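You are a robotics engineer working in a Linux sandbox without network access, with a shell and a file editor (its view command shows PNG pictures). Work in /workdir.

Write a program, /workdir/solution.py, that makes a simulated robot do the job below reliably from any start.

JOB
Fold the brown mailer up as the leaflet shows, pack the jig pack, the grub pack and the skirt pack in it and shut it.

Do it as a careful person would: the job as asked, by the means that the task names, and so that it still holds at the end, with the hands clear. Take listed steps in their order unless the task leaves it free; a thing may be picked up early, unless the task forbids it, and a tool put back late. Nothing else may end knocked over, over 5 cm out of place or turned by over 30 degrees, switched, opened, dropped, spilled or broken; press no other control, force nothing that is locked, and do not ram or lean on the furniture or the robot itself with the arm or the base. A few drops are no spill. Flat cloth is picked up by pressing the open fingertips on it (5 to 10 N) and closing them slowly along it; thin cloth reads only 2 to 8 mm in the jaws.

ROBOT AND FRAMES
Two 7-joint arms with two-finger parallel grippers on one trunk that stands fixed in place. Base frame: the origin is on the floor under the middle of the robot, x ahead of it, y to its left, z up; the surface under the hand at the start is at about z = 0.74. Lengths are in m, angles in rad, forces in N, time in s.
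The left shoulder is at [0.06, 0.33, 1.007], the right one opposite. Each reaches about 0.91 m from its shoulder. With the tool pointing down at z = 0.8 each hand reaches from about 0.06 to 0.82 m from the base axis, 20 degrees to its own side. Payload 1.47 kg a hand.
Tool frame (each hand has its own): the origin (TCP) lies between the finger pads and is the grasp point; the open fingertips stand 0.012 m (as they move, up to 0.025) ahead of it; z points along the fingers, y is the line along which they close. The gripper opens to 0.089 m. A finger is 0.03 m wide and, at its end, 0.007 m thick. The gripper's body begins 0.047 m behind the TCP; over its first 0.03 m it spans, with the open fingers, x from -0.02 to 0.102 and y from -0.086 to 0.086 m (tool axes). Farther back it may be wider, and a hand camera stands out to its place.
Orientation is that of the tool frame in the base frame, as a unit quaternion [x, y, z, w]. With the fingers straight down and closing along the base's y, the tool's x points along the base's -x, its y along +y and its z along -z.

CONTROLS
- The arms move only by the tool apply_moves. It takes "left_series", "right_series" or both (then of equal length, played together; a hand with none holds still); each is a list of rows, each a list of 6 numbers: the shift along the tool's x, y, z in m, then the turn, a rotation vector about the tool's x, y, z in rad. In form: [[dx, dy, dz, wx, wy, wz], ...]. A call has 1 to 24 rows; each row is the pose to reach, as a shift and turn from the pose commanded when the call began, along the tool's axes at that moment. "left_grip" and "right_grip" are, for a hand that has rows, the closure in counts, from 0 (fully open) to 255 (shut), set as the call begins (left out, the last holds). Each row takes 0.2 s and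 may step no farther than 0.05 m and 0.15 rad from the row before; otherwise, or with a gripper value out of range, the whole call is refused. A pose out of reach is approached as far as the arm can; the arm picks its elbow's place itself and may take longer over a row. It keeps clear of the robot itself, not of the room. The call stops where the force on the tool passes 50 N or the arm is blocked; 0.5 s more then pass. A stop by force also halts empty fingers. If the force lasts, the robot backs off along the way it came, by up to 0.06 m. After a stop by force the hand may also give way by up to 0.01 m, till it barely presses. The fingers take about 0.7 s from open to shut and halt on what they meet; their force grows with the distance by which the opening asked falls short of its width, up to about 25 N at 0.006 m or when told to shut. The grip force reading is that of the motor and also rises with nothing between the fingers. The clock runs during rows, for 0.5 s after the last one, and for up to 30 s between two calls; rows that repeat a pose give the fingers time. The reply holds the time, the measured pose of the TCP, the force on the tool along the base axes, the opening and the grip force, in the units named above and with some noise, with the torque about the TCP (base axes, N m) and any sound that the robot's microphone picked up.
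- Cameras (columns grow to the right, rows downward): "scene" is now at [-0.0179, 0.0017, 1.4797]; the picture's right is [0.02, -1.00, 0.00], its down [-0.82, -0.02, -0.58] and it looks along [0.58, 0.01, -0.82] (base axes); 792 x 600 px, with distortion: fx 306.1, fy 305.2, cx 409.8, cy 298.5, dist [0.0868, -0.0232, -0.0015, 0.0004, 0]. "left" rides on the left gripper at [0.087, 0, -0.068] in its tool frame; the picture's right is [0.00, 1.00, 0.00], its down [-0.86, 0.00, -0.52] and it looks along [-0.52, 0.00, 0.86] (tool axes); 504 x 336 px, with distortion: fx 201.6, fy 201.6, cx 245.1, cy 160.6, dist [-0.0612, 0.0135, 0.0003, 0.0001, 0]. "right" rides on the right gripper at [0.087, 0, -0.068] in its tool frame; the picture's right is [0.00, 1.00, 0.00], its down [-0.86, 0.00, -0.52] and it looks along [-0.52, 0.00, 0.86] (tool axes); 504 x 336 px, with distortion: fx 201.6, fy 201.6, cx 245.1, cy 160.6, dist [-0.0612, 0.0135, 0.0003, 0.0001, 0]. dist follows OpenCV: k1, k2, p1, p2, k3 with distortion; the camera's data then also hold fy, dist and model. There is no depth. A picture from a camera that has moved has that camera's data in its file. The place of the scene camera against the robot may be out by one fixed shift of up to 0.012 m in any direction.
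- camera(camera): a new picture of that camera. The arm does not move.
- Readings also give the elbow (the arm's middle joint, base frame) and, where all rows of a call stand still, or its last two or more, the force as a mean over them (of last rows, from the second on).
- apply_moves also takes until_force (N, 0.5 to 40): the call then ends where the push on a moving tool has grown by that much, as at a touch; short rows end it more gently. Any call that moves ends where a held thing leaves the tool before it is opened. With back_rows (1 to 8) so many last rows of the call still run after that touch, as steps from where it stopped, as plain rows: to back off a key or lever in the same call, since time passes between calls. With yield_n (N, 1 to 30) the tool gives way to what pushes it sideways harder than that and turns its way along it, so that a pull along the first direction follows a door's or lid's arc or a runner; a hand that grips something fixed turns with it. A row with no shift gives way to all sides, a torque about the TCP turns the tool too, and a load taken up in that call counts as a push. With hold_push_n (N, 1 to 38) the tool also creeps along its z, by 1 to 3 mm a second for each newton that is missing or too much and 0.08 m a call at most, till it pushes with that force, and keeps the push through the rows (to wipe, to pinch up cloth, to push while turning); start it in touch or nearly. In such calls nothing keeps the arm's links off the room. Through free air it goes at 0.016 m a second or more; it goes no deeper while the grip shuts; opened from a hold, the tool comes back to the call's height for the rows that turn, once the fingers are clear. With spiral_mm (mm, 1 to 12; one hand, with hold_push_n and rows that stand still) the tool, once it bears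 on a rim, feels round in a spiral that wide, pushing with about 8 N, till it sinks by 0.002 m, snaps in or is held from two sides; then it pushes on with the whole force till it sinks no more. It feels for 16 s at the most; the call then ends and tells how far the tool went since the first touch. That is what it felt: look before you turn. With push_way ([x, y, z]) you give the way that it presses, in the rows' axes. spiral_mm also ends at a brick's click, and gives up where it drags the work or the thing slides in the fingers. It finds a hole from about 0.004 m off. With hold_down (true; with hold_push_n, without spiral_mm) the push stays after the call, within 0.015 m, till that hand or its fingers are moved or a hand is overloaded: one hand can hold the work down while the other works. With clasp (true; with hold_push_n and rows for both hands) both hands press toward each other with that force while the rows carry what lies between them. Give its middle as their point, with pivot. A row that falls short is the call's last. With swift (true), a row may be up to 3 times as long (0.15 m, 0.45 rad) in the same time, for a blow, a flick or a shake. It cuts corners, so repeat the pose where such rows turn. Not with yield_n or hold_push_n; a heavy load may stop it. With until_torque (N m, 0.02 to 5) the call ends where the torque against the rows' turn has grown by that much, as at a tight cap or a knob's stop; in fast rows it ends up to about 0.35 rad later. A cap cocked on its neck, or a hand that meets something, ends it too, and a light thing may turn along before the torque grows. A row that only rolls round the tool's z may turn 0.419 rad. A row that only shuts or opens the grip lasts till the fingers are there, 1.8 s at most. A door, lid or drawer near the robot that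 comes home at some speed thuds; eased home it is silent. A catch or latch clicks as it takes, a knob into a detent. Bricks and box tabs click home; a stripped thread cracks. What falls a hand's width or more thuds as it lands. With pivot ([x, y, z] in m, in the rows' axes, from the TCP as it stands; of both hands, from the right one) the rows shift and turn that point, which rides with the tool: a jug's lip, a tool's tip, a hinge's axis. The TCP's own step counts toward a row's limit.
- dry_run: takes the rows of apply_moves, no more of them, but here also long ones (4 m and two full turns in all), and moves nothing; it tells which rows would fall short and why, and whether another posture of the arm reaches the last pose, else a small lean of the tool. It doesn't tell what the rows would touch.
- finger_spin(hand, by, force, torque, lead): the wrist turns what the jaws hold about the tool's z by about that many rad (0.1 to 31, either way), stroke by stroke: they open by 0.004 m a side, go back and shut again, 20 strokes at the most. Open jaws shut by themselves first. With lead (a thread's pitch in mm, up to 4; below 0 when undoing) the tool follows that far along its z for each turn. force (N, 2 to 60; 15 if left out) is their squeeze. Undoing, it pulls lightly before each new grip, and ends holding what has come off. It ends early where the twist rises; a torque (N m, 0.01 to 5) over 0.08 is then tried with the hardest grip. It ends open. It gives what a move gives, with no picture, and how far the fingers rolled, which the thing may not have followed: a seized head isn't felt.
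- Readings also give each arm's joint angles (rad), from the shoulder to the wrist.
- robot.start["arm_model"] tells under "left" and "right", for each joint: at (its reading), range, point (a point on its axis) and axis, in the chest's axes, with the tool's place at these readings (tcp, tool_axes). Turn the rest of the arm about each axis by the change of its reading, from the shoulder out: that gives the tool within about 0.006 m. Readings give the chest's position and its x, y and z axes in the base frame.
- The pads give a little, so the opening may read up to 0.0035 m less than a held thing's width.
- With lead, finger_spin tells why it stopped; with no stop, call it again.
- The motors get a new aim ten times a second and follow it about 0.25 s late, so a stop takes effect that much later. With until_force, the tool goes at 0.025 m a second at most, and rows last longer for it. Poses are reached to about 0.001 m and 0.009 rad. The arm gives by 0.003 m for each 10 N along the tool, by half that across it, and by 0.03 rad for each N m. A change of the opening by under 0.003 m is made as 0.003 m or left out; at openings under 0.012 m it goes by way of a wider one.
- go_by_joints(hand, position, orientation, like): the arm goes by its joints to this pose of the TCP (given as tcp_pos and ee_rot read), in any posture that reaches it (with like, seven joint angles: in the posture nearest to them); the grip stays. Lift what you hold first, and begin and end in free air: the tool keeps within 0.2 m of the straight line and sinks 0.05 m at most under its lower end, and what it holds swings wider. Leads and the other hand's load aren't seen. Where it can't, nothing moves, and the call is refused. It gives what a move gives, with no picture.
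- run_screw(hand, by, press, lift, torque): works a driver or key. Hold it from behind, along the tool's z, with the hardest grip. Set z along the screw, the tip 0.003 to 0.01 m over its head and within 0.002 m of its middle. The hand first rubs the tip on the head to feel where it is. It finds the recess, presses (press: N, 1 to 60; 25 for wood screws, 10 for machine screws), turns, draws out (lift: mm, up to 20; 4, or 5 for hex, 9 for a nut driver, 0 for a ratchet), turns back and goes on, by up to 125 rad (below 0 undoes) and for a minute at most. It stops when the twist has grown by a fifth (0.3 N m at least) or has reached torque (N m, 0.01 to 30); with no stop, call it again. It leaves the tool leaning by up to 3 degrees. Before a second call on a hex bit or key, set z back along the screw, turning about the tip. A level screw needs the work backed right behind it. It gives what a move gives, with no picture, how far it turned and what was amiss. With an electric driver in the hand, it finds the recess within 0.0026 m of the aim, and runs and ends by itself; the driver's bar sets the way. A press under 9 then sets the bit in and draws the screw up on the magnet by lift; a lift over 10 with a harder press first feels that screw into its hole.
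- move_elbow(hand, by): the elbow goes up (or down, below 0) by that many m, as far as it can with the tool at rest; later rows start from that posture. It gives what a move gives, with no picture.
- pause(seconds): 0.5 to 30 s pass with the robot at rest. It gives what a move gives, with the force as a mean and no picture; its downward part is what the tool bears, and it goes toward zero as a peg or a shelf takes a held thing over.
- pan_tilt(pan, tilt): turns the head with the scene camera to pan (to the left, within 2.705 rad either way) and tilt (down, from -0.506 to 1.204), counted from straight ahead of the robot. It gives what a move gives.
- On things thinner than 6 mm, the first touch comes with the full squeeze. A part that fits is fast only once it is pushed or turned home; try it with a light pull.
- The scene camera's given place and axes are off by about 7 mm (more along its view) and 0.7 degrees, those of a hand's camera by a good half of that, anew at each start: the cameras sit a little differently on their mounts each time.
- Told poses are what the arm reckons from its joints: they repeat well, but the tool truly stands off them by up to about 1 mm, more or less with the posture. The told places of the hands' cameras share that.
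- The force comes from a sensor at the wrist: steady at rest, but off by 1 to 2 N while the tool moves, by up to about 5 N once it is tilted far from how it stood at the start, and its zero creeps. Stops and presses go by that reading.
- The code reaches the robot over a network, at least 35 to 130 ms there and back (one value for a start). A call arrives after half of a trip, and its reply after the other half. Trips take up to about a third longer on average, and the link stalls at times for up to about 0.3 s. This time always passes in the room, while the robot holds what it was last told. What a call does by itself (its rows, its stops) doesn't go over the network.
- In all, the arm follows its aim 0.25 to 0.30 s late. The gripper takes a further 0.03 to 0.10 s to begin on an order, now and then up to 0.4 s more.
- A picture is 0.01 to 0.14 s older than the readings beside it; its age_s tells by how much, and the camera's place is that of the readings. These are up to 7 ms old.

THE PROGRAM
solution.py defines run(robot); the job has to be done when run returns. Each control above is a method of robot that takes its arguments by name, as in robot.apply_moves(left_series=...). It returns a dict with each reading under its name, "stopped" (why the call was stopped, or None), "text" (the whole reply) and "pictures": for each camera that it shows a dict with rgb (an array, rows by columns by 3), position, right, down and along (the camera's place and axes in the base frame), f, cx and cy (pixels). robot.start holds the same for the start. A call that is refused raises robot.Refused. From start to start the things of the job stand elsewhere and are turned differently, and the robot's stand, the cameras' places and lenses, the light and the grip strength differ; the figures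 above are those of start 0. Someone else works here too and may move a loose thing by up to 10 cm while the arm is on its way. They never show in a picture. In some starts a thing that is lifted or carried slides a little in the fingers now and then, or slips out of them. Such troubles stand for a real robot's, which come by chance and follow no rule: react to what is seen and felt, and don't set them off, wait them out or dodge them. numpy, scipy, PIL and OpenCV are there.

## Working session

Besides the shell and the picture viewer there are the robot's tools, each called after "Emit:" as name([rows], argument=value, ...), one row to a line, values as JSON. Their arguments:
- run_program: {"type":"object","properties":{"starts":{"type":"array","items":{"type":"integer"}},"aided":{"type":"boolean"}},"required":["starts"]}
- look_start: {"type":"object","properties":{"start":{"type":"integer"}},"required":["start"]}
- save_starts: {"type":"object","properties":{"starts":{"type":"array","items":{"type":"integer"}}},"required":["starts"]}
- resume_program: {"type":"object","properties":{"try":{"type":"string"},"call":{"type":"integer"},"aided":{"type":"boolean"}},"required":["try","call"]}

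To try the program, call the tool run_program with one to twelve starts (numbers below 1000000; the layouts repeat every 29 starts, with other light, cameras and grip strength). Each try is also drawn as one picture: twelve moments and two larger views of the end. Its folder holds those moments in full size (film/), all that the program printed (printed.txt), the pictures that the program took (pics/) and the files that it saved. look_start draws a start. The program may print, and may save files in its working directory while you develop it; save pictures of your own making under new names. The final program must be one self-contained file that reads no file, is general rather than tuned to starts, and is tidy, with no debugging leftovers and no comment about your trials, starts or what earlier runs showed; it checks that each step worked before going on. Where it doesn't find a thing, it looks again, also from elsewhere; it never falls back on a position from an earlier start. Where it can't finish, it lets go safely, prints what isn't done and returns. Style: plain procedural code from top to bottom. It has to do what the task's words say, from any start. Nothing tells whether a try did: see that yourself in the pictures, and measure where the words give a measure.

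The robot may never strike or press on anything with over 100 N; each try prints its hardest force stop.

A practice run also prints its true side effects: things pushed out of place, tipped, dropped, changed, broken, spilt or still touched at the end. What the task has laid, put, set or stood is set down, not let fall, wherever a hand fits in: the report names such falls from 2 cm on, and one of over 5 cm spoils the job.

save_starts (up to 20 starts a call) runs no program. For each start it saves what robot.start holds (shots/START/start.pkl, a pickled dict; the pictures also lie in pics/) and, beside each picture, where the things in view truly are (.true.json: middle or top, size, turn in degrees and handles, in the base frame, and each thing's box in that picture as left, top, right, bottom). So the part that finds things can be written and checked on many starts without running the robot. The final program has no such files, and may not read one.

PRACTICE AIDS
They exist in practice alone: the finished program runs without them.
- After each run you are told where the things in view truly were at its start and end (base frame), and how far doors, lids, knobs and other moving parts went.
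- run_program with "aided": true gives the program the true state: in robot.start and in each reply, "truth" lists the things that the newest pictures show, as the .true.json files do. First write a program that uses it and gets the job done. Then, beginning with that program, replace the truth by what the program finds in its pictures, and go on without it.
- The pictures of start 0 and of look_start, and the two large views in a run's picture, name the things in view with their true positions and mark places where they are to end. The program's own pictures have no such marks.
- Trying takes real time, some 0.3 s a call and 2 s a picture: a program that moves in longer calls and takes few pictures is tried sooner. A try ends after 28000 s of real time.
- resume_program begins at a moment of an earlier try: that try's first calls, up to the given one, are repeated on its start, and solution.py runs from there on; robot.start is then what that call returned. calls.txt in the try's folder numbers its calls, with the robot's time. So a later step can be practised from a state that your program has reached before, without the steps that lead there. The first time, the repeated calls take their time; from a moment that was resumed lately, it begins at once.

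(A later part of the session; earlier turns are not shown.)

Emit:
run_program(starts=[0,2,5,9,11,14,15,18], aided=true)

```text
start 0: the program ran to its end; ended at 535 s after 346 calls; force stops 0; side effects: none; picture: runs/049_start0/film.png
truly, at the start (base frame, m): brown mailer middle [0.48, 0.195, 0.741], turned -107.0 degrees; jig pack middle [0.478, -0.304, 0.76], turned -36.0 degrees; brown mailer inside top [0.484, 0.194, 0.743], turned -107.0 degrees; grub pack middle [0.521, -0.237, 0.76], turned -33.0 degrees; skirt pack middle [0.565, -0.17, 0.76], turned -30.0 degrees; order board middle [0.521, -0.237, 0.746], turned -33.0 degrees; brown mailer right inner wall middle [0.414, -0.019, 0.741], turned to 0.0 degrees (shut 90.0, open 0.0); brown mailer right wall top middle [0.426, 0.018, 0.741], turned to 0.0 degrees (shut 90.0, open 0.0); brown mailer front wall middle [0.382, 0.225, 0.741], turned to 0.0 degrees (shut 90.0, open 0.0); brown mailer right outer wall middle [0.438, 0.056, 0.741], turned to 0.0 degrees (shut 90.0, open 0.0); brown mailer right back ear middle [0.538, 0.036, 0.741], turned to 0.0 degrees (shut 90.0, open 0.0); brown mailer right front ear middle [0.343, 0.096, 0.741], turned to -0.0 degrees (shut 90.0, open 0.0); brown mailer left front ear middle [0.422, 0.354, 0.741], turned to -0.0 degrees (shut 90.0, open 0.0); brown mailer back wall middle [0.579, 0.165, 0.741], turned to -0.0 degrees (shut 90.0, open 0.0); brown mailer left outer wall middle [0.522, 0.334, 0.741], turned to 0.0 degrees (shut 90.0, open 0.0); brown mailer right lid wing middle [0.64, 0.016, 0.741], turned to 0.0 degrees (shut 90.0, open 0.0)
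truly, at the end (base frame, m): brown mailer middle [0.458, 0.149, 0.741], turned -90.0 degrees; jig pack middle [0.467, 0.206, 0.751], turned 1.0 degrees; brown mailer inside top [0.462, 0.149, 0.743], turned -90.0 degrees; grub pack middle [0.521, -0.237, 0.76], turned -33.0 degrees; skirt pack middle [0.565, -0.17, 0.76], turned -30.0 degrees; brown mailer right lid wing middle [0.524, 0.025, 0.88], turned to 1.0 degrees (shut 90.0, open 0.0); brown mailer left lid wing middle [0.523, 0.274, 0.88], turned to -0.1 degrees (shut 90.0, open 0.0); brown mailer tuck flap middle [0.524, 0.149, 0.977], turned to -0.1 degrees (shut 90.0, open 0.0); brown mailer right wall top middle [0.459, 0.044, 0.815], turned to 81.6 degrees (shut 90.0, open 0.0); brown mailer lid middle [0.524, 0.149, 0.879], turned to 0.2 degrees (shut 90.0, open 0.0); brown mailer left wall top middle [0.457, 0.254, 0.815], turned to 81.2 degrees (shut 90.0, open 0.0); brown mailer right outer wall middle [0.459, 0.041, 0.778], turned to 89.7 degrees (shut 90.0, open 0.0); brown mailer right inner wall middle [0.459, 0.048, 0.779], turned to 97.7 degrees (shut 90.0, open 0.0); brown mailer left outer wall middle [0.457, 0.258, 0.778], turned to 89.7 degrees (shut 90.0, open 0.0); brown mailer left inner wall middle [0.457, 0.25, 0.78], turned to 98.2 degrees (shut 90.0, open 0.0); brown mailer back wall middle [0.524, 0.149, 0.778], turned to 90.1 degrees (shut 90.0, open 0.0)
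truly, parts that move: brown mailer right inner wall turns from 90 (shut) to 0 (open) degrees: 0 at the start, -0.1 to 109 on the way, 97.7 at the end; brown mailer right wall top turns from 90 (shut) to 0 (open) degrees: 0 at the start, -0.3 to 99.2 on the way, 81.6 at the end; brown mailer front wall turns from 90 (shut) to 0 (open) degrees: 0 at the start, 0 to 143.9 on the way, 90.1 at the end; brown mailer right outer wall turns from 90 (shut) to 0 (open) degrees: 0 at the start, -2.3 to 90.3 on the way, 89.7 at the end; brown mailer right back ear turns from 90 (shut) to 0 (open) degrees: 0 at the start, -5.8 to 155.7 on the way, 89.6 at the end; brown mailer right front ear turns from 90 (shut) to 0 (open) degrees: -0 at the start, -20.1 to 162.4 on the way, 89.6 at the end; brown mailer left front ear turns from 90 (shut) to 0 (open) degrees: -0 at the start, -20.1 to 159.5 on the way, 89.6 at the end; brown mailer back wall turns from 90 (shut) to 0 (open) degrees: -0 at the start, -0 to 138.4 on the way, 90.1 at the end
Trying again to pack the jig pack: the jig pack was not found

start 2: the program ran to its end; ended at 589 s after 407 calls; force stops 0; side effects: none; picture: runs/049_start2/film.png
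truly, at the start (base frame, m): brown mailer middle [0.571, 0.018, 0.741], turned -54.0 degrees; jig pack middle [0.603, -0.318, 0.76], turned 94.0 degrees; brown mailer inside top [0.574, 0.02, 0.743], turned -54.0 degrees; grub pack middle [0.523, -0.327, 0.76], turned 97.0 degrees; skirt pack middle [0.444, -0.337, 0.76], turned 100.0 degrees; brown mailer left outer wall middle [0.486, 0.135, 0.741], turned to 0.0 degrees (shut 90.0, open 0.0); brown mailer left wall top middle [0.462, 0.168, 0.741], turned to 0.0 degrees (shut 90.0, open 0.0); brown mailer left front ear middle [0.409, 0.067, 0.741], turned to -0.0 degrees (shut 90.0, open 0.0); brown mailer left back ear middle [0.574, 0.187, 0.741], turned to 0.0 degrees (shut 90.0, open 0.0); brown mailer left inner wall middle [0.439, 0.199, 0.741], turned to 0.0 degrees (shut 90.0, open 0.0); brown mailer front wall middle [0.488, -0.042, 0.741], turned to 0.0 degrees (shut 90.0, open 0.0); brown mailer back wall middle [0.654, 0.079, 0.741], turned to -0.0 degrees (shut 90.0, open 0.0); brown mailer left lid wing middle [0.664, 0.239, 0.741], turned to 0.0 degrees (shut 90.0, open 0.0); brown mailer lid middle [0.736, 0.138, 0.741], turned to 0.0 degrees (shut 90.0, open 0.0); brown mailer right outer wall middle [0.656, -0.099, 0.741], turned to 0.0 degrees (shut 90.0, open 0.0); brown mailer right front ear middle [0.568, -0.151, 0.741], turned to -0.0 degrees (shut 90.0, open 0.0)
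truly, at the end (base frame, m): brown mailer middle [0.457, 0.227, 0.741], turned -61.0 degrees; jig pack middle [0.603, -0.318, 0.76], turned 94.0 degrees; brown mailer inside top [0.46, 0.229, 0.743], turned -61.0 degrees; grub pack middle [0.523, -0.327, 0.76], turned 97.0 degrees; skirt pack middle [0.444, -0.337, 0.76], turned 100.0 degrees; brown mailer tuck flap middle [0.532, 0.269, 0.976], turned to -0.1 degrees (shut 90.0, open 0.0); brown mailer left lid wing middle [0.466, 0.375, 0.88], turned to -0.6 degrees (shut 90.0, open 0.0); brown mailer lid middle [0.526, 0.265, 0.879], turned to 1.4 degrees (shut 90.0, open 0.0); brown mailer left back ear middle [0.44, 0.341, 0.78], turned to 84.0 degrees (shut 90.0, open 0.0); brown mailer right lid wing middle [0.586, 0.156, 0.88], turned to -0.3 degrees (shut 90.0, open 0.0); brown mailer right wall top middle [0.531, 0.092, 0.802], turned to 43.4 degrees (shut 90.0, open 0.0); brown mailer right inner wall middle [0.514, 0.122, 0.817], turned to 65.6 degrees (shut 90.0, open 0.0); brown mailer back wall middle [0.518, 0.261, 0.778], turned to 84.3 degrees (shut 90.0, open 0.0); brown mailer left front ear middle [0.371, 0.3, 0.78], turned to 90.1 degrees (shut 90.0, open 0.0); brown mailer right front ear middle [0.472, 0.115, 0.78], turned to 88.3 degrees (shut 90.0, open 0.0); brown mailer left outer wall middle [0.387, 0.355, 0.742], turned to 0.2 degrees (shut 90.0, open 0.0)
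truly, parts that move: brown mailer left outer wall turns from 90 (shut) to 0 (open) degrees: 0 at the start, 0 to 5.4 on the way, 0.2 at the end; brown mailer left wall top turns from 90 (shut) to 0 (open) degrees: 0 at the start, -0.1 to 0.5 on the way, 0.5 at the end; brown mailer left front ear turns from 90 (shut) to 0 (open) degrees: -0 at the start, -14.6 to 163.7 on the way, 90.1 at the end; brown mailer left back ear turns from 90 (shut) to 0 (open) degrees: 0 at the start, -19.3 to 152.9 on the way, 84 at the end; brown mailer left inner wall turns from 90 (shut) to 0 (open) degrees: 0 at the start, 0 to 0.4 on the way, 0.3 at the end; brown mailer front wall turns from 90 (shut) to 0 (open) degrees: 0 at the start, 0 to 142.1 on the way, 83.9 at the end; brown mailer back wall turns from 90 (shut) to 0 (open) degrees: -0 at the start, -0 to 144.8 on the way, 84.3 at the end; brown mailer left lid wing turns from 90 (shut) to 0 (open) degrees: 0 at the start, -0.8 to 1 on the way, -0.6 at the end
Trying again to fold the front wall: the mailer could not be pressed down

start 5: the program ran to its end; ended at 517 s after 331 calls; force stops 0; side effects: lure box flap is still touched; picture: runs/049_start5/film.png
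truly, at the start (base frame, m): brown mailer middle [0.426, 0.17, 0.741], turned -90.0 degrees; jig pack middle [0.594, -0.285, 0.76], turned 54.0 degrees; brown mailer inside top [0.43, 0.17, 0.743], turned -90.0 degrees; grub pack middle [0.527, -0.242, 0.76], turned 57.0 degrees; skirt pack middle [0.46, -0.198, 0.76], turned 60.0 degrees; order board middle [0.527, -0.242, 0.746], turned 57.0 degrees; brown mailer right inner wall middle [0.426, -0.054, 0.741], turned to 0.0 degrees (shut 90.0, open 0.0); brown mailer right wall top middle [0.426, -0.015, 0.741], turned to 0.0 degrees (shut 90.0, open 0.0); brown mailer back wall middle [0.529, 0.17, 0.741], turned to -0.0 degrees (shut 90.0, open 0.0); brown mailer front wall middle [0.323, 0.17, 0.741], turned to 0.0 degrees (shut 90.0, open 0.0); brown mailer right outer wall middle [0.426, 0.025, 0.741], turned to 0.0 degrees (shut 90.0, open 0.0); brown mailer left outer wall middle [0.426, 0.315, 0.741], turned to 0.0 degrees (shut 90.0, open 0.0); brown mailer right back ear middle [0.528, 0.035, 0.741], turned to 0.0 degrees (shut 90.0, open 0.0); brown mailer left back ear middle [0.528, 0.305, 0.741], turned to 0.0 degrees (shut 90.0, open 0.0); brown mailer right front ear middle [0.324, 0.035, 0.741], turned to -0.0 degrees (shut 90.0, open 0.0); brown mailer left front ear middle [0.324, 0.305, 0.741], turned to -0.0 degrees (shut 90.0, open 0.0)
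truly, at the end (base frame, m): brown mailer middle [0.448, 0.298, 0.741], turned 37.0 degrees; jig pack middle [0.393, 0.27, 0.751], turned -51.0 degrees; brown mailer inside top [0.445, 0.301, 0.743], turned 37.0 degrees; grub pack middle [0.527, -0.242, 0.76], turned 57.0 degrees; skirt pack middle [0.46, -0.198, 0.76], turned 60.0 degrees; brown mailer tuck flap middle [0.455, 0.288, 0.957], turned to -5.8 degrees (shut 90.0, open 0.0); brown mailer lid middle [0.427, 0.324, 0.871], turned to 28.6 degrees (shut 90.0, open 0.0); brown mailer left lid wing middle [0.328, 0.248, 0.872], turned to -1.2 degrees (shut 90.0, open 0.0); brown mailer left wall top middle [0.364, 0.234, 0.815], turned to 86.6 degrees (shut 90.0, open 0.0); brown mailer front wall middle [0.488, 0.245, 0.778], turned to 89.9 degrees (shut 90.0, open 0.0); brown mailer right lid wing middle [0.526, 0.4, 0.872], turned to -1.2 degrees (shut 90.0, open 0.0); brown mailer left inner wall middle [0.367, 0.236, 0.779], turned to 92.8 degrees (shut 90.0, open 0.0); brown mailer right wall top middle [0.531, 0.361, 0.815], turned to 86.5 degrees (shut 90.0, open 0.0); brown mailer left outer wall middle [0.361, 0.232, 0.778], turned to 89.6 degrees (shut 90.0, open 0.0); brown mailer back wall middle [0.408, 0.35, 0.778], turned to 91.0 degrees (shut 90.0, open 0.0); brown mailer right inner wall middle [0.528, 0.359, 0.779], turned to 92.9 degrees (shut 90.0, open 0.0)
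truly, parts that move: brown mailer right inner wall turns from 90 (shut) to 0 (open) degrees: 0 at the start, -0.1 to 109.5 on the way, 92.9 at the end; brown mailer right wall top turns from 90 (shut) to 0 (open) degrees: 0 at the start, -0.2 to 98.9 on the way, 86.5 at the end; brown mailer back wall turns from 90 (shut) to 0 (open) degrees: -0 at the start, -0 to 144.3 on the way, 91 at the end; brown mailer front wall turns from 90 (shut) to 0 (open) degrees: 0 at the start, 0 to 141.8 on the way, 89.9 at the end; brown mailer right outer wall turns from 90 (shut) to 0 (open) degrees: 0 at the start, -1.5 to 90.3 on the way, 89.7 at the end; brown mailer left outer wall turns from 90 (shut) to 0 (open) degrees: 0 at the start, 0 to 90.1 on the way, 89.6 at the end; brown mailer right back ear turns from 90 (shut) to 0 (open) degrees: 0 at the start, -18.2 to 154.2 on the way, 89.6 at the end; brown mailer left back ear turns from 90 (shut) to 0 (open) degrees: 0 at the start, -18.2 to 155.7 on the way, 89.6 at the end
Trying again to pack the jig pack: it found no way there; nothing moved
Stopped, as right hand out of reach, approached as far as the arm can: row 8 (row 8: joint 7 at its end (1 is at the shoulder); short by 0.003 m and 0.105 rad). Not done: packing, shutting the lid.
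The hands could not be taken clear: right hand out of reach, approached as far as the arm can: row 3 (row 3: joint 7 at its end (1 is at the shoulder); short by 0.013 m and 0.0 rad)

start 9: the program ran to its end; ended at 519 s after 338 calls; force stops 0; side effects: none; picture: runs/049_start9/film.png
truly, at the start (base frame, m): brown mailer middle [0.573, 0.24, 0.741], turned -78.0 degrees; jig pack middle [0.682, -0.175, 0.76], turned -175.0 degrees; brown mailer inside top [0.577, 0.241, 0.743], turned -78.0 degrees; grub pack middle [0.694, -0.254, 0.76], turned -172.0 degrees; skirt pack middle [0.705, -0.334, 0.76], turned -168.0 degrees; brown mailer front wall middle [0.472, 0.219, 0.741], turned to 0.0 degrees (shut 90.0, open 0.0); brown mailer left front ear middle [0.446, 0.352, 0.741], turned to -0.0 degrees (shut 90.0, open 0.0); brown mailer right front ear middle [0.501, 0.087, 0.741], turned to -0.0 degrees (shut 90.0, open 0.0); brown mailer left outer wall middle [0.543, 0.382, 0.741], turned to 0.0 degrees (shut 90.0, open 0.0); brown mailer right outer wall middle [0.602, 0.098, 0.741], turned to 0.0 degrees (shut 90.0, open 0.0); brown mailer left wall top middle [0.535, 0.421, 0.741], turned to 0.0 degrees (shut 90.0, open 0.0); brown mailer back wall middle [0.674, 0.261, 0.741], turned to -0.0 degrees (shut 90.0, open 0.0); brown mailer right wall top middle [0.61, 0.059, 0.741], turned to 0.0 degrees (shut 90.0, open 0.0); brown mailer left inner wall middle [0.527, 0.46, 0.741], turned to 0.0 degrees (shut 90.0, open 0.0); brown mailer left back ear middle [0.645, 0.393, 0.741], turned to 0.0 degrees (shut 90.0, open 0.0); brown mailer right inner wall middle [0.618, 0.021, 0.741], turned to 0.0 degrees (shut 90.0, open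 0.0)
truly, at the end (base frame, m): brown mailer middle [0.502, 0.15, 0.741], turned -90.0 degrees; jig pack middle [0.682, -0.175, 0.76], turned -175.0 degrees; brown mailer inside top [0.506, 0.15, 0.743], turned -90.0 degrees; grub pack middle [0.694, -0.254, 0.76], turned -172.0 degrees; skirt pack middle [0.705, -0.334, 0.76], turned -168.0 degrees; brown mailer left lid wing middle [0.568, 0.275, 0.88], turned to 0.2 degrees (shut 90.0, open 0.0); brown mailer tuck flap middle [0.568, 0.15, 0.977], turned to -0.0 degrees (shut 90.0, open 0.0); brown mailer left wall top middle [0.502, 0.255, 0.815], turned to 80.9 degrees (shut 90.0, open 0.0); brown mailer left outer wall middle [0.502, 0.259, 0.778], turned to 89.7 degrees (shut 90.0, open 0.0); brown mailer lid middle [0.568, 0.15, 0.879], turned to -0.0 degrees (shut 90.0, open 0.0); brown mailer left inner wall middle [0.502, 0.252, 0.78], turned to 98.4 degrees (shut 90.0, open 0.0); brown mailer right lid wing middle [0.568, 0.026, 0.88], turned to 0.9 degrees (shut 90.0, open 0.0); brown mailer right wall top middle [0.502, 0.045, 0.815], turned to 82.7 degrees (shut 90.0, open 0.0); brown mailer front wall middle [0.435, 0.15, 0.778], turned to 90.1 degrees (shut 90.0, open 0.0); brown mailer back wall middle [0.568, 0.15, 0.778], turned to 89.9 degrees (shut 90.0, open 0.0); brown mailer right inner wall middle [0.502, 0.049, 0.779], turned to 96.7 degrees (shut 90.0, open 0.0)
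truly, parts that move: brown mailer front wall turns from 90 (shut) to 0 (open) degrees: 0 at the start, 0 to 142.9 on the way, 90.1 at the end; brown mailer left front ear turns from 90 (shut) to 0 (open) degrees: -0 at the start, -17.3 to 164.6 on the way, 89.6 at the end; brown mailer right front ear turns from 90 (shut) to 0 (open) degrees: -0 at the start, -17.3 to 160.9 on the way, 89.6 at the end; brown mailer left outer wall turns from 90 (shut) to 0 (open) degrees: 0 at the start, 0 to 90.2 on the way, 89.7 at the end; brown mailer right outer wall turns from 90 (shut) to 0 (open) degrees: 0 at the start, -2.2 to 90.3 on the way, 89.7 at the end; brown mailer left wall top turns from 90 (shut) to 0 (open) degrees: 0 at the start, 0 to 98.8 on the way, 80.9 at the end; brown mailer back wall turns from 90 (shut) to 0 (open) degrees: -0 at the start, -0 to 144.3 on the way, 89.9 at the end; brown mailer right wall top turns from 90 (shut) to 0 (open) degrees: 0 at the start, -0.3 to 98.5 on the way, 82.7 at the end
Trying again to pack the jig pack: it found no way there; nothing moved
Stopped, as right hand out of reach, approached as far as the arm can: row 12 (row 12: joint 7 at its end (1 is at the shoulder); short by 0.016 m and 0.122 rad). Not done: packing, shutting the lid.
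The hands could not be taken clear: right hand out of reach, approached as far as the arm can: row 2 (row 2: joint 7 at its end (1 is at the shoulder); short by 0.004 m and 0.122 rad)

start 11: the program ran to its end; ended at 640 s after 412 calls; force stops 1, the hardest at 50 N; side effects: none; picture: runs/049_start11/film.png
truly, at the start (base frame, m): brown mailer middle [0.459, 0.086, 0.741], turned -60.0 degrees; jig pack middle [0.32, -0.223, 0.76], turned -107.0 degrees; brown mailer inside top [0.462, 0.088, 0.743], turned -60.0 degrees; grub pack middle [0.398, -0.241, 0.76], turned -103.0 degrees; skirt pack middle [0.475, -0.26, 0.76], turned -100.0 degrees; order board middle [0.398, -0.241, 0.746], turned -103.0 degrees; brown mailer right front ear middle [0.44, -0.082, 0.741], turned to -0.0 degrees (shut 90.0, open 0.0); brown mailer right inner wall middle [0.572, -0.107, 0.741], turned to 0.0 degrees (shut 90.0, open 0.0); brown mailer right wall top middle [0.553, -0.073, 0.741], turned to 0.0 degrees (shut 90.0, open 0.0); brown mailer right outer wall middle [0.532, -0.039, 0.741], turned to 0.0 degrees (shut 90.0, open 0.0); brown mailer front wall middle [0.37, 0.034, 0.741], turned to 0.0 degrees (shut 90.0, open 0.0); brown mailer left front ear middle [0.303, 0.151, 0.741], turned to -0.0 degrees (shut 90.0, open 0.0); brown mailer left outer wall middle [0.386, 0.211, 0.741], turned to 0.0 degrees (shut 90.0, open 0.0); brown mailer back wall middle [0.548, 0.138, 0.741], turned to -0.0 degrees (shut 90.0, open 0.0); brown mailer left wall top middle [0.365, 0.246, 0.741], turned to 0.0 degrees (shut 90.0, open 0.0); brown mailer right back ear middle [0.615, 0.021, 0.741], turned to 0.0 degrees (shut 90.0, open 0.0)
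truly, at the end (base frame, m): brown mailer middle [0.432, 0.147, 0.741], turned -90.0 degrees; jig pack middle [0.442, 0.205, 0.751], turned -1.0 degrees; brown mailer inside top [0.436, 0.147, 0.743], turned -90.0 degrees; grub pack middle [0.398, -0.241, 0.76], turned -103.0 degrees; skirt pack middle [0.475, -0.26, 0.76], turned -100.0 degrees; brown mailer right lid wing middle [0.496, 0.022, 0.88], turned to 0.9 degrees (shut 90.0, open 0.0); brown mailer tuck flap middle [0.496, 0.147, 0.977], turned to -0.0 degrees (shut 90.0, open 0.0); brown mailer left lid wing middle [0.498, 0.272, 0.88], turned to -0.0 degrees (shut 90.0, open 0.0); brown mailer right wall top middle [0.431, 0.042, 0.815], turned to 83.1 degrees (shut 90.0, open 0.0); brown mailer lid middle [0.498, 0.147, 0.879], turned to 0.5 degrees (shut 90.0, open 0.0); brown mailer left wall top middle [0.433, 0.253, 0.814], turned to 93.0 degrees (shut 90.0, open 0.0); brown mailer right outer wall middle [0.431, 0.039, 0.778], turned to 89.7 degrees (shut 90.0, open 0.0); brown mailer right inner wall middle [0.431, 0.046, 0.779], turned to 96.3 degrees (shut 90.0, open 0.0); brown mailer left outer wall middle [0.433, 0.256, 0.778], turned to 89.6 degrees (shut 90.0, open 0.0); brown mailer left inner wall middle [0.433, 0.249, 0.778], turned to 86.4 degrees (shut 90.0, open 0.0); brown mailer back wall middle [0.498, 0.147, 0.778], turned to 90.2 degrees (shut 90.0, open 0.0)
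truly, parts that move: brown mailer right front ear turns from 90 (shut) to 0 (open) degrees: -0 at the start, -15.7 to 162.3 on the way, 89.6 at the end; brown mailer right inner wall turns from 90 (shut) to 0 (open) degrees: 0 at the start, -0.1 to 109.3 on the way, 96.3 at the end; brown mailer right wall top turns from 90 (shut) to 0 (open) degrees: 0 at the start, -0.2 to 98.5 on the way, 83.1 at the end; brown mailer right outer wall turns from 90 (shut) to 0 (open) degrees: 0 at the start, -2.1 to 90.3 on the way, 89.7 at the end; brown mailer front wall turns from 90 (shut) to 0 (open) degrees: 0 at the start, 0 to 142.3 on the way, 90.2 at the end; brown mailer left front ear turns from 90 (shut) to 0 (open) degrees: -0 at the start, -15.7 to 162.7 on the way, 89.6 at the end; brown mailer left outer wall turns from 90 (shut) to 0 (open) degrees: 0 at the start, 0 to 90 on the way, 89.6 at the end; brown mailer back wall turns from 90 (shut) to 0 (open) degrees: -0 at the start, -0 to 143 on the way, 90.2 at the end
Trying again to fold the left side wall: stopped in row 6 (left hand): the force on the tool passed its limit at 50 N (the readings are from after the stop); the commanded pose is now the measured one
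Trying again to pack the jig pack: the jig pack was not found

start 14: the program ran to its end; ended at 534 s after 345 calls; force stops 0; side effects: none; picture: runs/049_start14/film.png
truly, at the start (base frame, m): brown mailer middle [0.602, 0.224, 0.741], turned -144.0 degrees; jig pack middle [0.506, -0.274, 0.76], turned -84.0 degrees; brown mailer inside top [0.604, 0.221, 0.743], turned -144.0 degrees; grub pack middle [0.585, -0.261, 0.76], turned -81.0 degrees; skirt pack middle [0.664, -0.248, 0.76], turned -77.0 degrees; brown mailer right wall top middle [0.451, 0.117, 0.741], turned to 0.0 degrees (shut 90.0, open 0.0); brown mailer right inner wall middle [0.42, 0.094, 0.741], turned to 0.0 degrees (shut 90.0, open 0.0); brown mailer right outer wall middle [0.484, 0.14, 0.741], turned to 0.0 degrees (shut 90.0, open 0.0); order board middle [0.585, -0.261, 0.746], turned -81.0 degrees; brown mailer right front ear middle [0.433, 0.228, 0.741], turned to -0.0 degrees (shut 90.0, open 0.0); brown mailer right back ear middle [0.551, 0.063, 0.741], turned to 0.0 degrees (shut 90.0, open 0.0); brown mailer front wall middle [0.542, 0.308, 0.741], turned to 0.0 degrees (shut 90.0, open 0.0); brown mailer back wall middle [0.662, 0.14, 0.741], turned to -0.0 degrees (shut 90.0, open 0.0); brown mailer right lid wing middle [0.62, -0.015, 0.741], turned to 0.0 degrees (shut 90.0, open 0.0); brown mailer lid middle [0.721, 0.058, 0.741], turned to 0.0 degrees (shut 90.0, open 0.0); brown mailer left outer wall middle [0.72, 0.308, 0.741], turned to 0.0 degrees (shut 90.0, open 0.0)
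truly, at the end (base frame, m): brown mailer middle [0.459, 0.152, 0.741], turned -90.0 degrees; jig pack middle [0.506, -0.274, 0.76], turned -84.0 degrees; brown mailer inside top [0.463, 0.152, 0.743], turned -90.0 degrees; grub pack middle [0.585, -0.261, 0.76], turned -81.0 degrees; skirt pack middle [0.664, -0.248, 0.76], turned -77.0 degrees; brown mailer right lid wing middle [0.523, 0.028, 0.88], turned to 1.0 degrees (shut 90.0, open 0.0); brown mailer left lid wing middle [0.523, 0.277, 0.88], turned to -0.1 degrees (shut 90.0, open 0.0); brown mailer tuck flap middle [0.522, 0.152, 0.977], turned to -0.1 degrees (shut 90.0, open 0.0); brown mailer right wall top middle [0.459, 0.047, 0.815], turned to 81.7 degrees (shut 90.0, open 0.0); brown mailer lid middle [0.524, 0.152, 0.879], turned to 0.1 degrees (shut 90.0, open 0.0); brown mailer left wall top middle [0.458, 0.257, 0.815], turned to 83.3 degrees (shut 90.0, open 0.0); brown mailer right outer wall middle [0.459, 0.044, 0.778], turned to 89.7 degrees (shut 90.0, open 0.0); brown mailer right inner wall middle [0.459, 0.051, 0.779], turned to 97.6 degrees (shut 90.0, open 0.0); brown mailer left outer wall middle [0.458, 0.261, 0.778], turned to 89.7 degrees (shut 90.0, open 0.0); brown mailer left inner wall middle [0.458, 0.253, 0.779], turned to 96.1 degrees (shut 90.0, open 0.0); brown mailer back wall middle [0.525, 0.152, 0.778], turned to 90.6 degrees (shut 90.0, open 0.0)
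truly, parts that move: brown mailer right wall top turns from 90 (shut) to 0 (open) degrees: 0 at the start, -0.5 to 98.5 on the way, 81.7 at the end; brown mailer right inner wall turns from 90 (shut) to 0 (open) degrees: 0 at the start, -0.2 to 109.9 on the way, 97.6 at the end; brown mailer right outer wall turns from 90 (shut) to 0 (open) degrees: 0 at the start, -2.2 to 90 on the way, 89.7 at the end; brown mailer right front ear turns from 90 (shut) to 0 (open) degrees: -0 at the start, -18 to 161.7 on the way, 89.6 at the end; brown mailer right back ear turns from 90 (shut) to 0 (open) degrees: 0 at the start, -12.6 to 156.4 on the way, 89.6 at the end; brown mailer front wall turns from 90 (shut) to 0 (open) degrees: 0 at the start, 0 to 143.2 on the way, 89.9 at the end; brown mailer back wall turns from 90 (shut) to 0 (open) degrees: -0 at the start, -0 to 142 on the way, 90.6 at the end; brown mailer right lid wing turns from 90 (shut) to 0 (open) degrees: 0 at the start, 0 to 1.3 on the way, 1 at the end
Trying again to pack the jig pack: stopped in row 5 (right hand): the arm was blocked (forearm on something outside); the commanded pose is now the measured one
Trying again to pack the jig pack: stopped in row 5 (right hand): the arm was blocked (forearm on something outside); the commanded pose is now the measured one

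start 15: the program ran to its end; ended at 540 s after 362 calls; force stops 0; side effects: none; picture: runs/049_start15/film.png
truly, at the start (base frame, m): brown mailer middle [0.461, 0.234, 0.741], turned -61.0 degrees; jig pack middle [0.556, -0.248, 0.76], turned 79.0 degrees; brown mailer inside top [0.464, 0.236, 0.743], turned -61.0 degrees; grub pack middle [0.477, -0.237, 0.76], turned 82.0 degrees; skirt pack middle [0.398, -0.226, 0.76], turned 85.0 degrees; brown mailer back wall middle [0.551, 0.284, 0.741], turned to -0.0 degrees (shut 90.0, open 0.0); brown mailer front wall middle [0.371, 0.184, 0.741], turned to 0.0 degrees (shut 90.0, open 0.0); brown mailer left outer wall middle [0.39, 0.361, 0.741], turned to 0.0 degrees (shut 90.0, open 0.0); order board middle [0.477, -0.237, 0.746], turned 82.0 degrees; brown mailer right outer wall middle [0.532, 0.107, 0.741], turned to 0.0 degrees (shut 90.0, open 0.0); brown mailer left back ear middle [0.484, 0.401, 0.741], turned to 0.0 degrees (shut 90.0, open 0.0); brown mailer right back ear middle [0.616, 0.165, 0.741], turned to 0.0 degrees (shut 90.0, open 0.0); brown mailer left front ear middle [0.306, 0.303, 0.741], turned to -0.0 degrees (shut 90.0, open 0.0); brown mailer left wall top middle [0.371, 0.396, 0.741], turned to 0.0 degrees (shut 90.0, open 0.0); brown mailer right front ear middle [0.438, 0.067, 0.741], turned to -0.0 degrees (shut 90.0, open 0.0); brown mailer lid middle [0.64, 0.333, 0.741], turned to 0.0 degrees (shut 90.0, open 0.0)
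truly, at the end (base frame, m): brown mailer middle [0.431, 0.15, 0.741], turned -90.0 degrees; jig pack middle [0.439, 0.206, 0.751], turned -179.0 degrees; brown mailer inside top [0.435, 0.15, 0.743], turned -90.0 degrees; grub pack middle [0.477, -0.237, 0.76], turned 82.0 degrees; skirt pack middle [0.398, -0.226, 0.76], turned 85.0 degrees; brown mailer right lid wing middle [0.496, 0.025, 0.88], turned to 1.0 degrees (shut 90.0, open 0.0); brown mailer left lid wing middle [0.496, 0.275, 0.88], turned to 0.1 degrees (shut 90.0, open 0.0); brown mailer tuck flap middle [0.496, 0.15, 0.977], turned to -0.1 degrees (shut 90.0, open 0.0); brown mailer right wall top middle [0.431, 0.045, 0.815], turned to 82.1 degrees (shut 90.0, open 0.0); brown mailer lid middle [0.497, 0.15, 0.879], turned to 0.1 degrees (shut 90.0, open 0.0); brown mailer left wall top middle [0.431, 0.255, 0.815], turned to 81.3 degrees (shut 90.0, open 0.0); brown mailer right outer wall middle [0.431, 0.041, 0.778], turned to 89.7 degrees (shut 90.0, open 0.0); brown mailer right inner wall middle [0.431, 0.049, 0.779], turned to 97.3 degrees (shut 90.0, open 0.0); brown mailer left outer wall middle [0.431, 0.258, 0.778], turned to 89.7 degrees (shut 90.0, open 0.0); brown mailer left inner wall middle [0.431, 0.251, 0.78], turned to 98.1 degrees (shut 90.0, open 0.0); brown mailer back wall middle [0.497, 0.15, 0.778], turned to 90.3 degrees (shut 90.0, open 0.0)
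truly, parts that move: brown mailer back wall turns from 90 (shut) to 0 (open) degrees: -0 at the start, -0 to 143.3 on the way, 90.3 at the end; brown mailer front wall turns from 90 (shut) to 0 (open) degrees: 0 at the start, 0 to 143.4 on the way, 90.1 at the end; brown mailer left outer wall turns from 90 (shut) to 0 (open) degrees: 0 at the start, 0 to 90.3 on the way, 89.7 at the end; brown mailer right outer wall turns from 90 (shut) to 0 (open) degrees: 0 at the start, -2.1 to 90.3 on the way, 89.7 at the end; brown mailer left back ear turns from 90 (shut) to 0 (open) degrees: 0 at the start, -15.3 to 154.8 on the way, 89.6 at the end; brown mailer right back ear turns from 90 (shut) to 0 (open) degrees: 0 at the start, -15.3 to 154.3 on the way, 89.6 at the end; brown mailer left front ear turns from 90 (shut) to 0 (open) degrees: -0 at the start, -18.8 to 163.2 on the way, 89.6 at the end; brown mailer left wall top turns from 90 (shut) to 0 (open) degrees: 0 at the start, 0 to 98.7 on the way, 81.3 at the end
Trying again to pack the jig pack: the jig pack was not found

start 18: the program ran to its end; ended at 542 s after 364 calls; force stops 0; side effects: none; picture: runs/049_start18/film.png
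truly, at the start (base frame, m): brown mailer middle [0.481, 0.194, 0.741], turned -116.0 degrees; jig pack middle [0.479, -0.32, 0.76], turned 18.0 degrees; brown mailer inside top [0.485, 0.192, 0.743], turned -116.0 degrees; grub pack middle [0.45, -0.246, 0.76], turned 21.0 degrees; skirt pack middle [0.42, -0.172, 0.76], turned 25.0 degrees; order board middle [0.45, -0.246, 0.746], turned 21.0 degrees; brown mailer front wall middle [0.389, 0.239, 0.741], turned to 0.0 degrees (shut 90.0, open 0.0); brown mailer left outer wall middle [0.545, 0.324, 0.741], turned to 0.0 degrees (shut 90.0, open 0.0); brown mailer back wall middle [0.574, 0.148, 0.741], turned to -0.0 degrees (shut 90.0, open 0.0); brown mailer left front ear middle [0.449, 0.36, 0.741], turned to -0.0 degrees (shut 90.0, open 0.0); brown mailer left wall top middle [0.563, 0.36, 0.741], turned to 0.0 degrees (shut 90.0, open 0.0); brown mailer left back ear middle [0.632, 0.27, 0.741], turned to 0.0 degrees (shut 90.0, open 0.0); brown mailer right outer wall middle [0.417, 0.064, 0.741], turned to 0.0 degrees (shut 90.0, open 0.0); brown mailer right front ear middle [0.33, 0.118, 0.741], turned to -0.0 degrees (shut 90.0, open 0.0); brown mailer left inner wall middle [0.58, 0.395, 0.741], turned to 0.0 degrees (shut 90.0, open 0.0); brown mailer right back ear middle [0.513, 0.028, 0.741], turned to 0.0 degrees (shut 90.0, open 0.0)
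truly, at the end (base frame, m): brown mailer middle [0.458, 0.15, 0.741], turned -90.0 degrees; jig pack middle [0.464, 0.208, 0.751], turned -180.0 degrees; brown mailer inside top [0.462, 0.15, 0.743], turned -90.0 degrees; grub pack middle [0.45, -0.246, 0.76], turned 21.0 degrees; skirt pack middle [0.42, -0.172, 0.76], turned 25.0 degrees; brown mailer right lid wing middle [0.523, 0.025, 0.88], turned to 0.9 degrees (shut 90.0, open 0.0); brown mailer left lid wing middle [0.522, 0.275, 0.88], turned to -0.3 degrees (shut 90.0, open 0.0); brown mailer tuck flap middle [0.522, 0.15, 0.977], turned to -0.1 degrees (shut 90.0, open 0.0); brown mailer right wall top middle [0.458, 0.045, 0.815], turned to 80.9 degrees (shut 90.0, open 0.0); brown mailer lid middle [0.523, 0.15, 0.879], turned to 0.2 degrees (shut 90.0, open 0.0); brown mailer left wall top middle [0.457, 0.255, 0.815], turned to 81.0 degrees (shut 90.0, open 0.0); brown mailer right outer wall middle [0.458, 0.041, 0.778], turned to 89.7 degrees (shut 90.0, open 0.0); brown mailer right inner wall middle [0.458, 0.048, 0.78], turned to 98.5 degrees (shut 90.0, open 0.0); brown mailer left outer wall middle [0.457, 0.258, 0.778], turned to 89.7 degrees (shut 90.0, open 0.0); brown mailer left inner wall middle [0.457, 0.251, 0.78], turned to 98.4 degrees (shut 90.0, open 0.0); brown mailer back wall middle [0.524, 0.15, 0.778], turned to 90.5 degrees (shut 90.0, open 0.0)
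truly, parts that move: brown mailer front wall turns from 90 (shut) to 0 (open) degrees: 0 at the start, 0 to 143.1 on the way, 89.9 at the end; brown mailer left outer wall turns from 90 (shut) to 0 (open) degrees: 0 at the start, 0 to 90.3 on the way, 89.7 at the end; brown mailer back wall turns from 90 (shut) to 0 (open) degrees: -0 at the start, -0 to 143.9 on the way, 90.5 at the end; brown mailer left front ear turns from 90 (shut) to 0 (open) degrees: -0 at the start, -17.8 to 163.8 on the way, 89.6 at the end; brown mailer left wall top turns from 90 (shut) to 0 (open) degrees: 0 at the start, 0 to 99.3 on the way, 81 at the end; brown mailer left back ear turns from 90 (shut) to 0 (open) degrees: 0 at the start, -17.1 to 155.6 on the way, 89.6 at the end; brown mailer right outer wall turns from 90 (shut) to 0 (open) degrees: 0 at the start, -2.3 to 90.3 on the way, 89.7 at the end; brown mailer right front ear turns from 90 (shut) to 0 (open) degrees: -0 at the start, -17.8 to 162.3 on the way, 89.6 at the end
Trying again to pack the jig pack: the jig pack was not found
```

```bash
cd /workdir/runs; for s in 0 5 9 14; do echo "=== $s"; awk '/DONE fold the left side wall/{f=1} f' 049_start$s/log.txt | cut -c1-220; done
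```

```text
=== 0
462.5 #292 DONE fold the left side wall 
472.7 #299 pack seen [ 0.4788 -0.3046  0.76  ] 143.7 
   ELBOW #300 [0.152, -0.3551, 1.2889]
   ELBOW #301 [0.152, -0.3551, 1.2889]
476.6 #301 pack gripped 0.046 [-0.2  -0.27  0.65] elbowR[ 0.15 -0.36  1.29]
482.5 #304 pack over 0.046 [-0.5 -0.9  0.1] jig(-0.021,0.026,0.154,0,16)
483.6 #308 unmoved [0. 0. 0.] 
487.5 #309 pack down 0.046 [-0.42 -0.41 -0.18] jig(0.009,0.056,0.018,0,16) elbowR[ 0.29 -0.22  1.16]
492.3 #313 pack None jig(0.009,0.057,0.011,1,0)
506.4 #322 fit 672 597 0.005 elbowR[ 0.12 -0.3   1.3 ]
506.4 #322 seen [1.7, 0.8, 0.1]  
506.4 #322 NOT DONE pack the jig pack 
523.6 #338 TROUBLE the jig pack was not found elbowR[ 0.18 -0.17  1.23]
534.2 #346 fit 676 598 0.004 elbowR[ 0.12 -0.3   1.3 ]
534.2 #346 seen [1.7, 0.8, 0.1]  
534.2 #346 NOT DONE pack the jig pack 
real 1265 s
=== 5
460.6 #294 DONE fold the left side wall 
471.3 #301 pack seen [ 0.5958 -0.2864  0.76  ] 54.8 
475.1 #303 pack gripped 0.0461 [0.12 0.39 0.02] jig(0.596,-0.287,0.76,54,0) elbowR[ 0.25 -0.27  1.23]
481.3 #306 pack over 0.0461 [ 0.3  0.1 -1.1] jig(-0.022,0.026,0.153,-1,16)
482.4 #310 unmoved [0. 0. 0.] 
486.1 #311 pack down 0.0461 [ 0.4  0.1 -1.3] jig(0.008,0.055,0.018,-1,16)
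490.9 #315 pack None jig(0.008,0.057,0.011,0,0)
505.3 #324 fit 852 785 0.002 elbowR[ 0.12 -0.3   1.3 ]
505.3 #324 seen [-0.8, 0.0, -0.1]  
505.3 #324 NOT DONE pack the jig pack 
512.2 #327 pack seen [0.4246 0.3084 0.76  ] 59.5 bro(0.465,0.268,0.741,57,0) RIW=94 RWT=85 LIW=94 LWT=85 LLW=-6 RLW=-6 lid=45 TF=-9 elbowR[ 0.18 -0.14  1.2 ]
   REFUSED go_by_joints it found no way there; nothing moved
512.2 #327 TROUBLE it found no way there; nothing moved 
   NOTE #328 right hand out of reach, approached as far as the arm can : row 8 (row 8: joint 7 at its end (1 is at the shoulder); short by 0.003 m and 0.105 rad)
   NOTE #330 right hand out of reach, approached as far as the arm can : row 3 (row 3: joint 7 at its end (1 is at the shoulder); short by 0.013 m and 0.0 rad)
real 1296 s
=== 9
512.8 #335 DONE fold the left side wall 
   REFUSED go_by_joints it found no way there; nothing moved
512.8 #335 TROUBLE it found no way there; nothing moved 
   NOTE #336 right hand out of reach, approached as far as the arm can : row 12 (row 12: joint 7 at its end (1 is at the shoulder); short by 0.016 m and 0.122 rad)
   NOTE #337 right hand out of reach, approached as far as the arm can : row 2 (row 2: joint 7 at its end (1 is at the shoulder); short by 0.004 m and 0.122 rad)
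real 1346 s
=== 14
489.2 #315 DONE fold the left side wall 
495.2 #318 pack seen [ 0.5065 -0.276   0.76  ] 96.5 
   ELBOW #319 [0.1619, -0.3579, 1.2851]
   NOTE #319 stopped : stopped in row 5 (right hand): the arm was blocked (forearm on something outside); the commanded pose is now the measured one
   NOTE #319 stops so far : 1
   NOTE #319 stopped in row 5 (right hand) : the arm was blocked (forearm on something outside); the commanded pose is now the measured one
497.7 #319 TROUBLE stopped in row 5 (right hand): the arm was blocked (forearm on something outside); the commanded pose is now the measured one elbowR[ 0.16 -0.36  1.29]
   ELBOW #320 [0.1612, -0.358, 1.2852]
   NOTE #320 stops so far : 1
   NOTE #321 stops so far : 1
   NOTE #322 stops so far : 1
   NOTE #323 stops so far : 1
   NOTE #324 stops so far : 1
   NOTE #325 stops so far : 1
509.5 #328 fit 740 634 0.01 
509.5 #328 seen [1.4, -0.9, 0.2] TF -6/-0 
509.5 #328 NOT DONE pack the jig pack 
   NOTE #329 stops so far : 1
   NOTE #330 stops so far : 1
   NOTE #333 stops so far : 1
   NOTE #334 stops so far : 1
519.7 #335 pack seen [ 0.5069 -0.2757  0.76  ] 96.2 
   ELBOW #336 [0.163, -0.3669, 1.2842]
   NOTE #336 stopped : stopped in row 5 (right hand): the arm was blocked (forearm on something outside); the commanded pose is now the measured one
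   NOTE #336 stops so far : 2
   NOTE #336 stopped in row 5 (right hand) : the arm was blocked (forearm on something outside); the commanded pose is now the measured one
521.4 #336 TROUBLE stopped in row 5 (right hand): the arm was blocked (forearm on something outside); the commanded pose is now the measured one 
   ELBOW #337 [0.163, -0.3669, 1.2842]
   NOTE #337 stops so far : 2
   NOTE #338 stops so far : 2
   NOTE #339 stops so far : 2
   NOTE #340 stops so far : 2
   NOTE #341 stops so far : 2
   NOTE #342 stops so far : 2
533.5 #345 fit 733 632 0.01 
533.5 #345 seen [1.4, -0.9, 0.1] TF -6/-0 
533.5 #345 NOT DONE pack the jig pack 
real 1398 s
```

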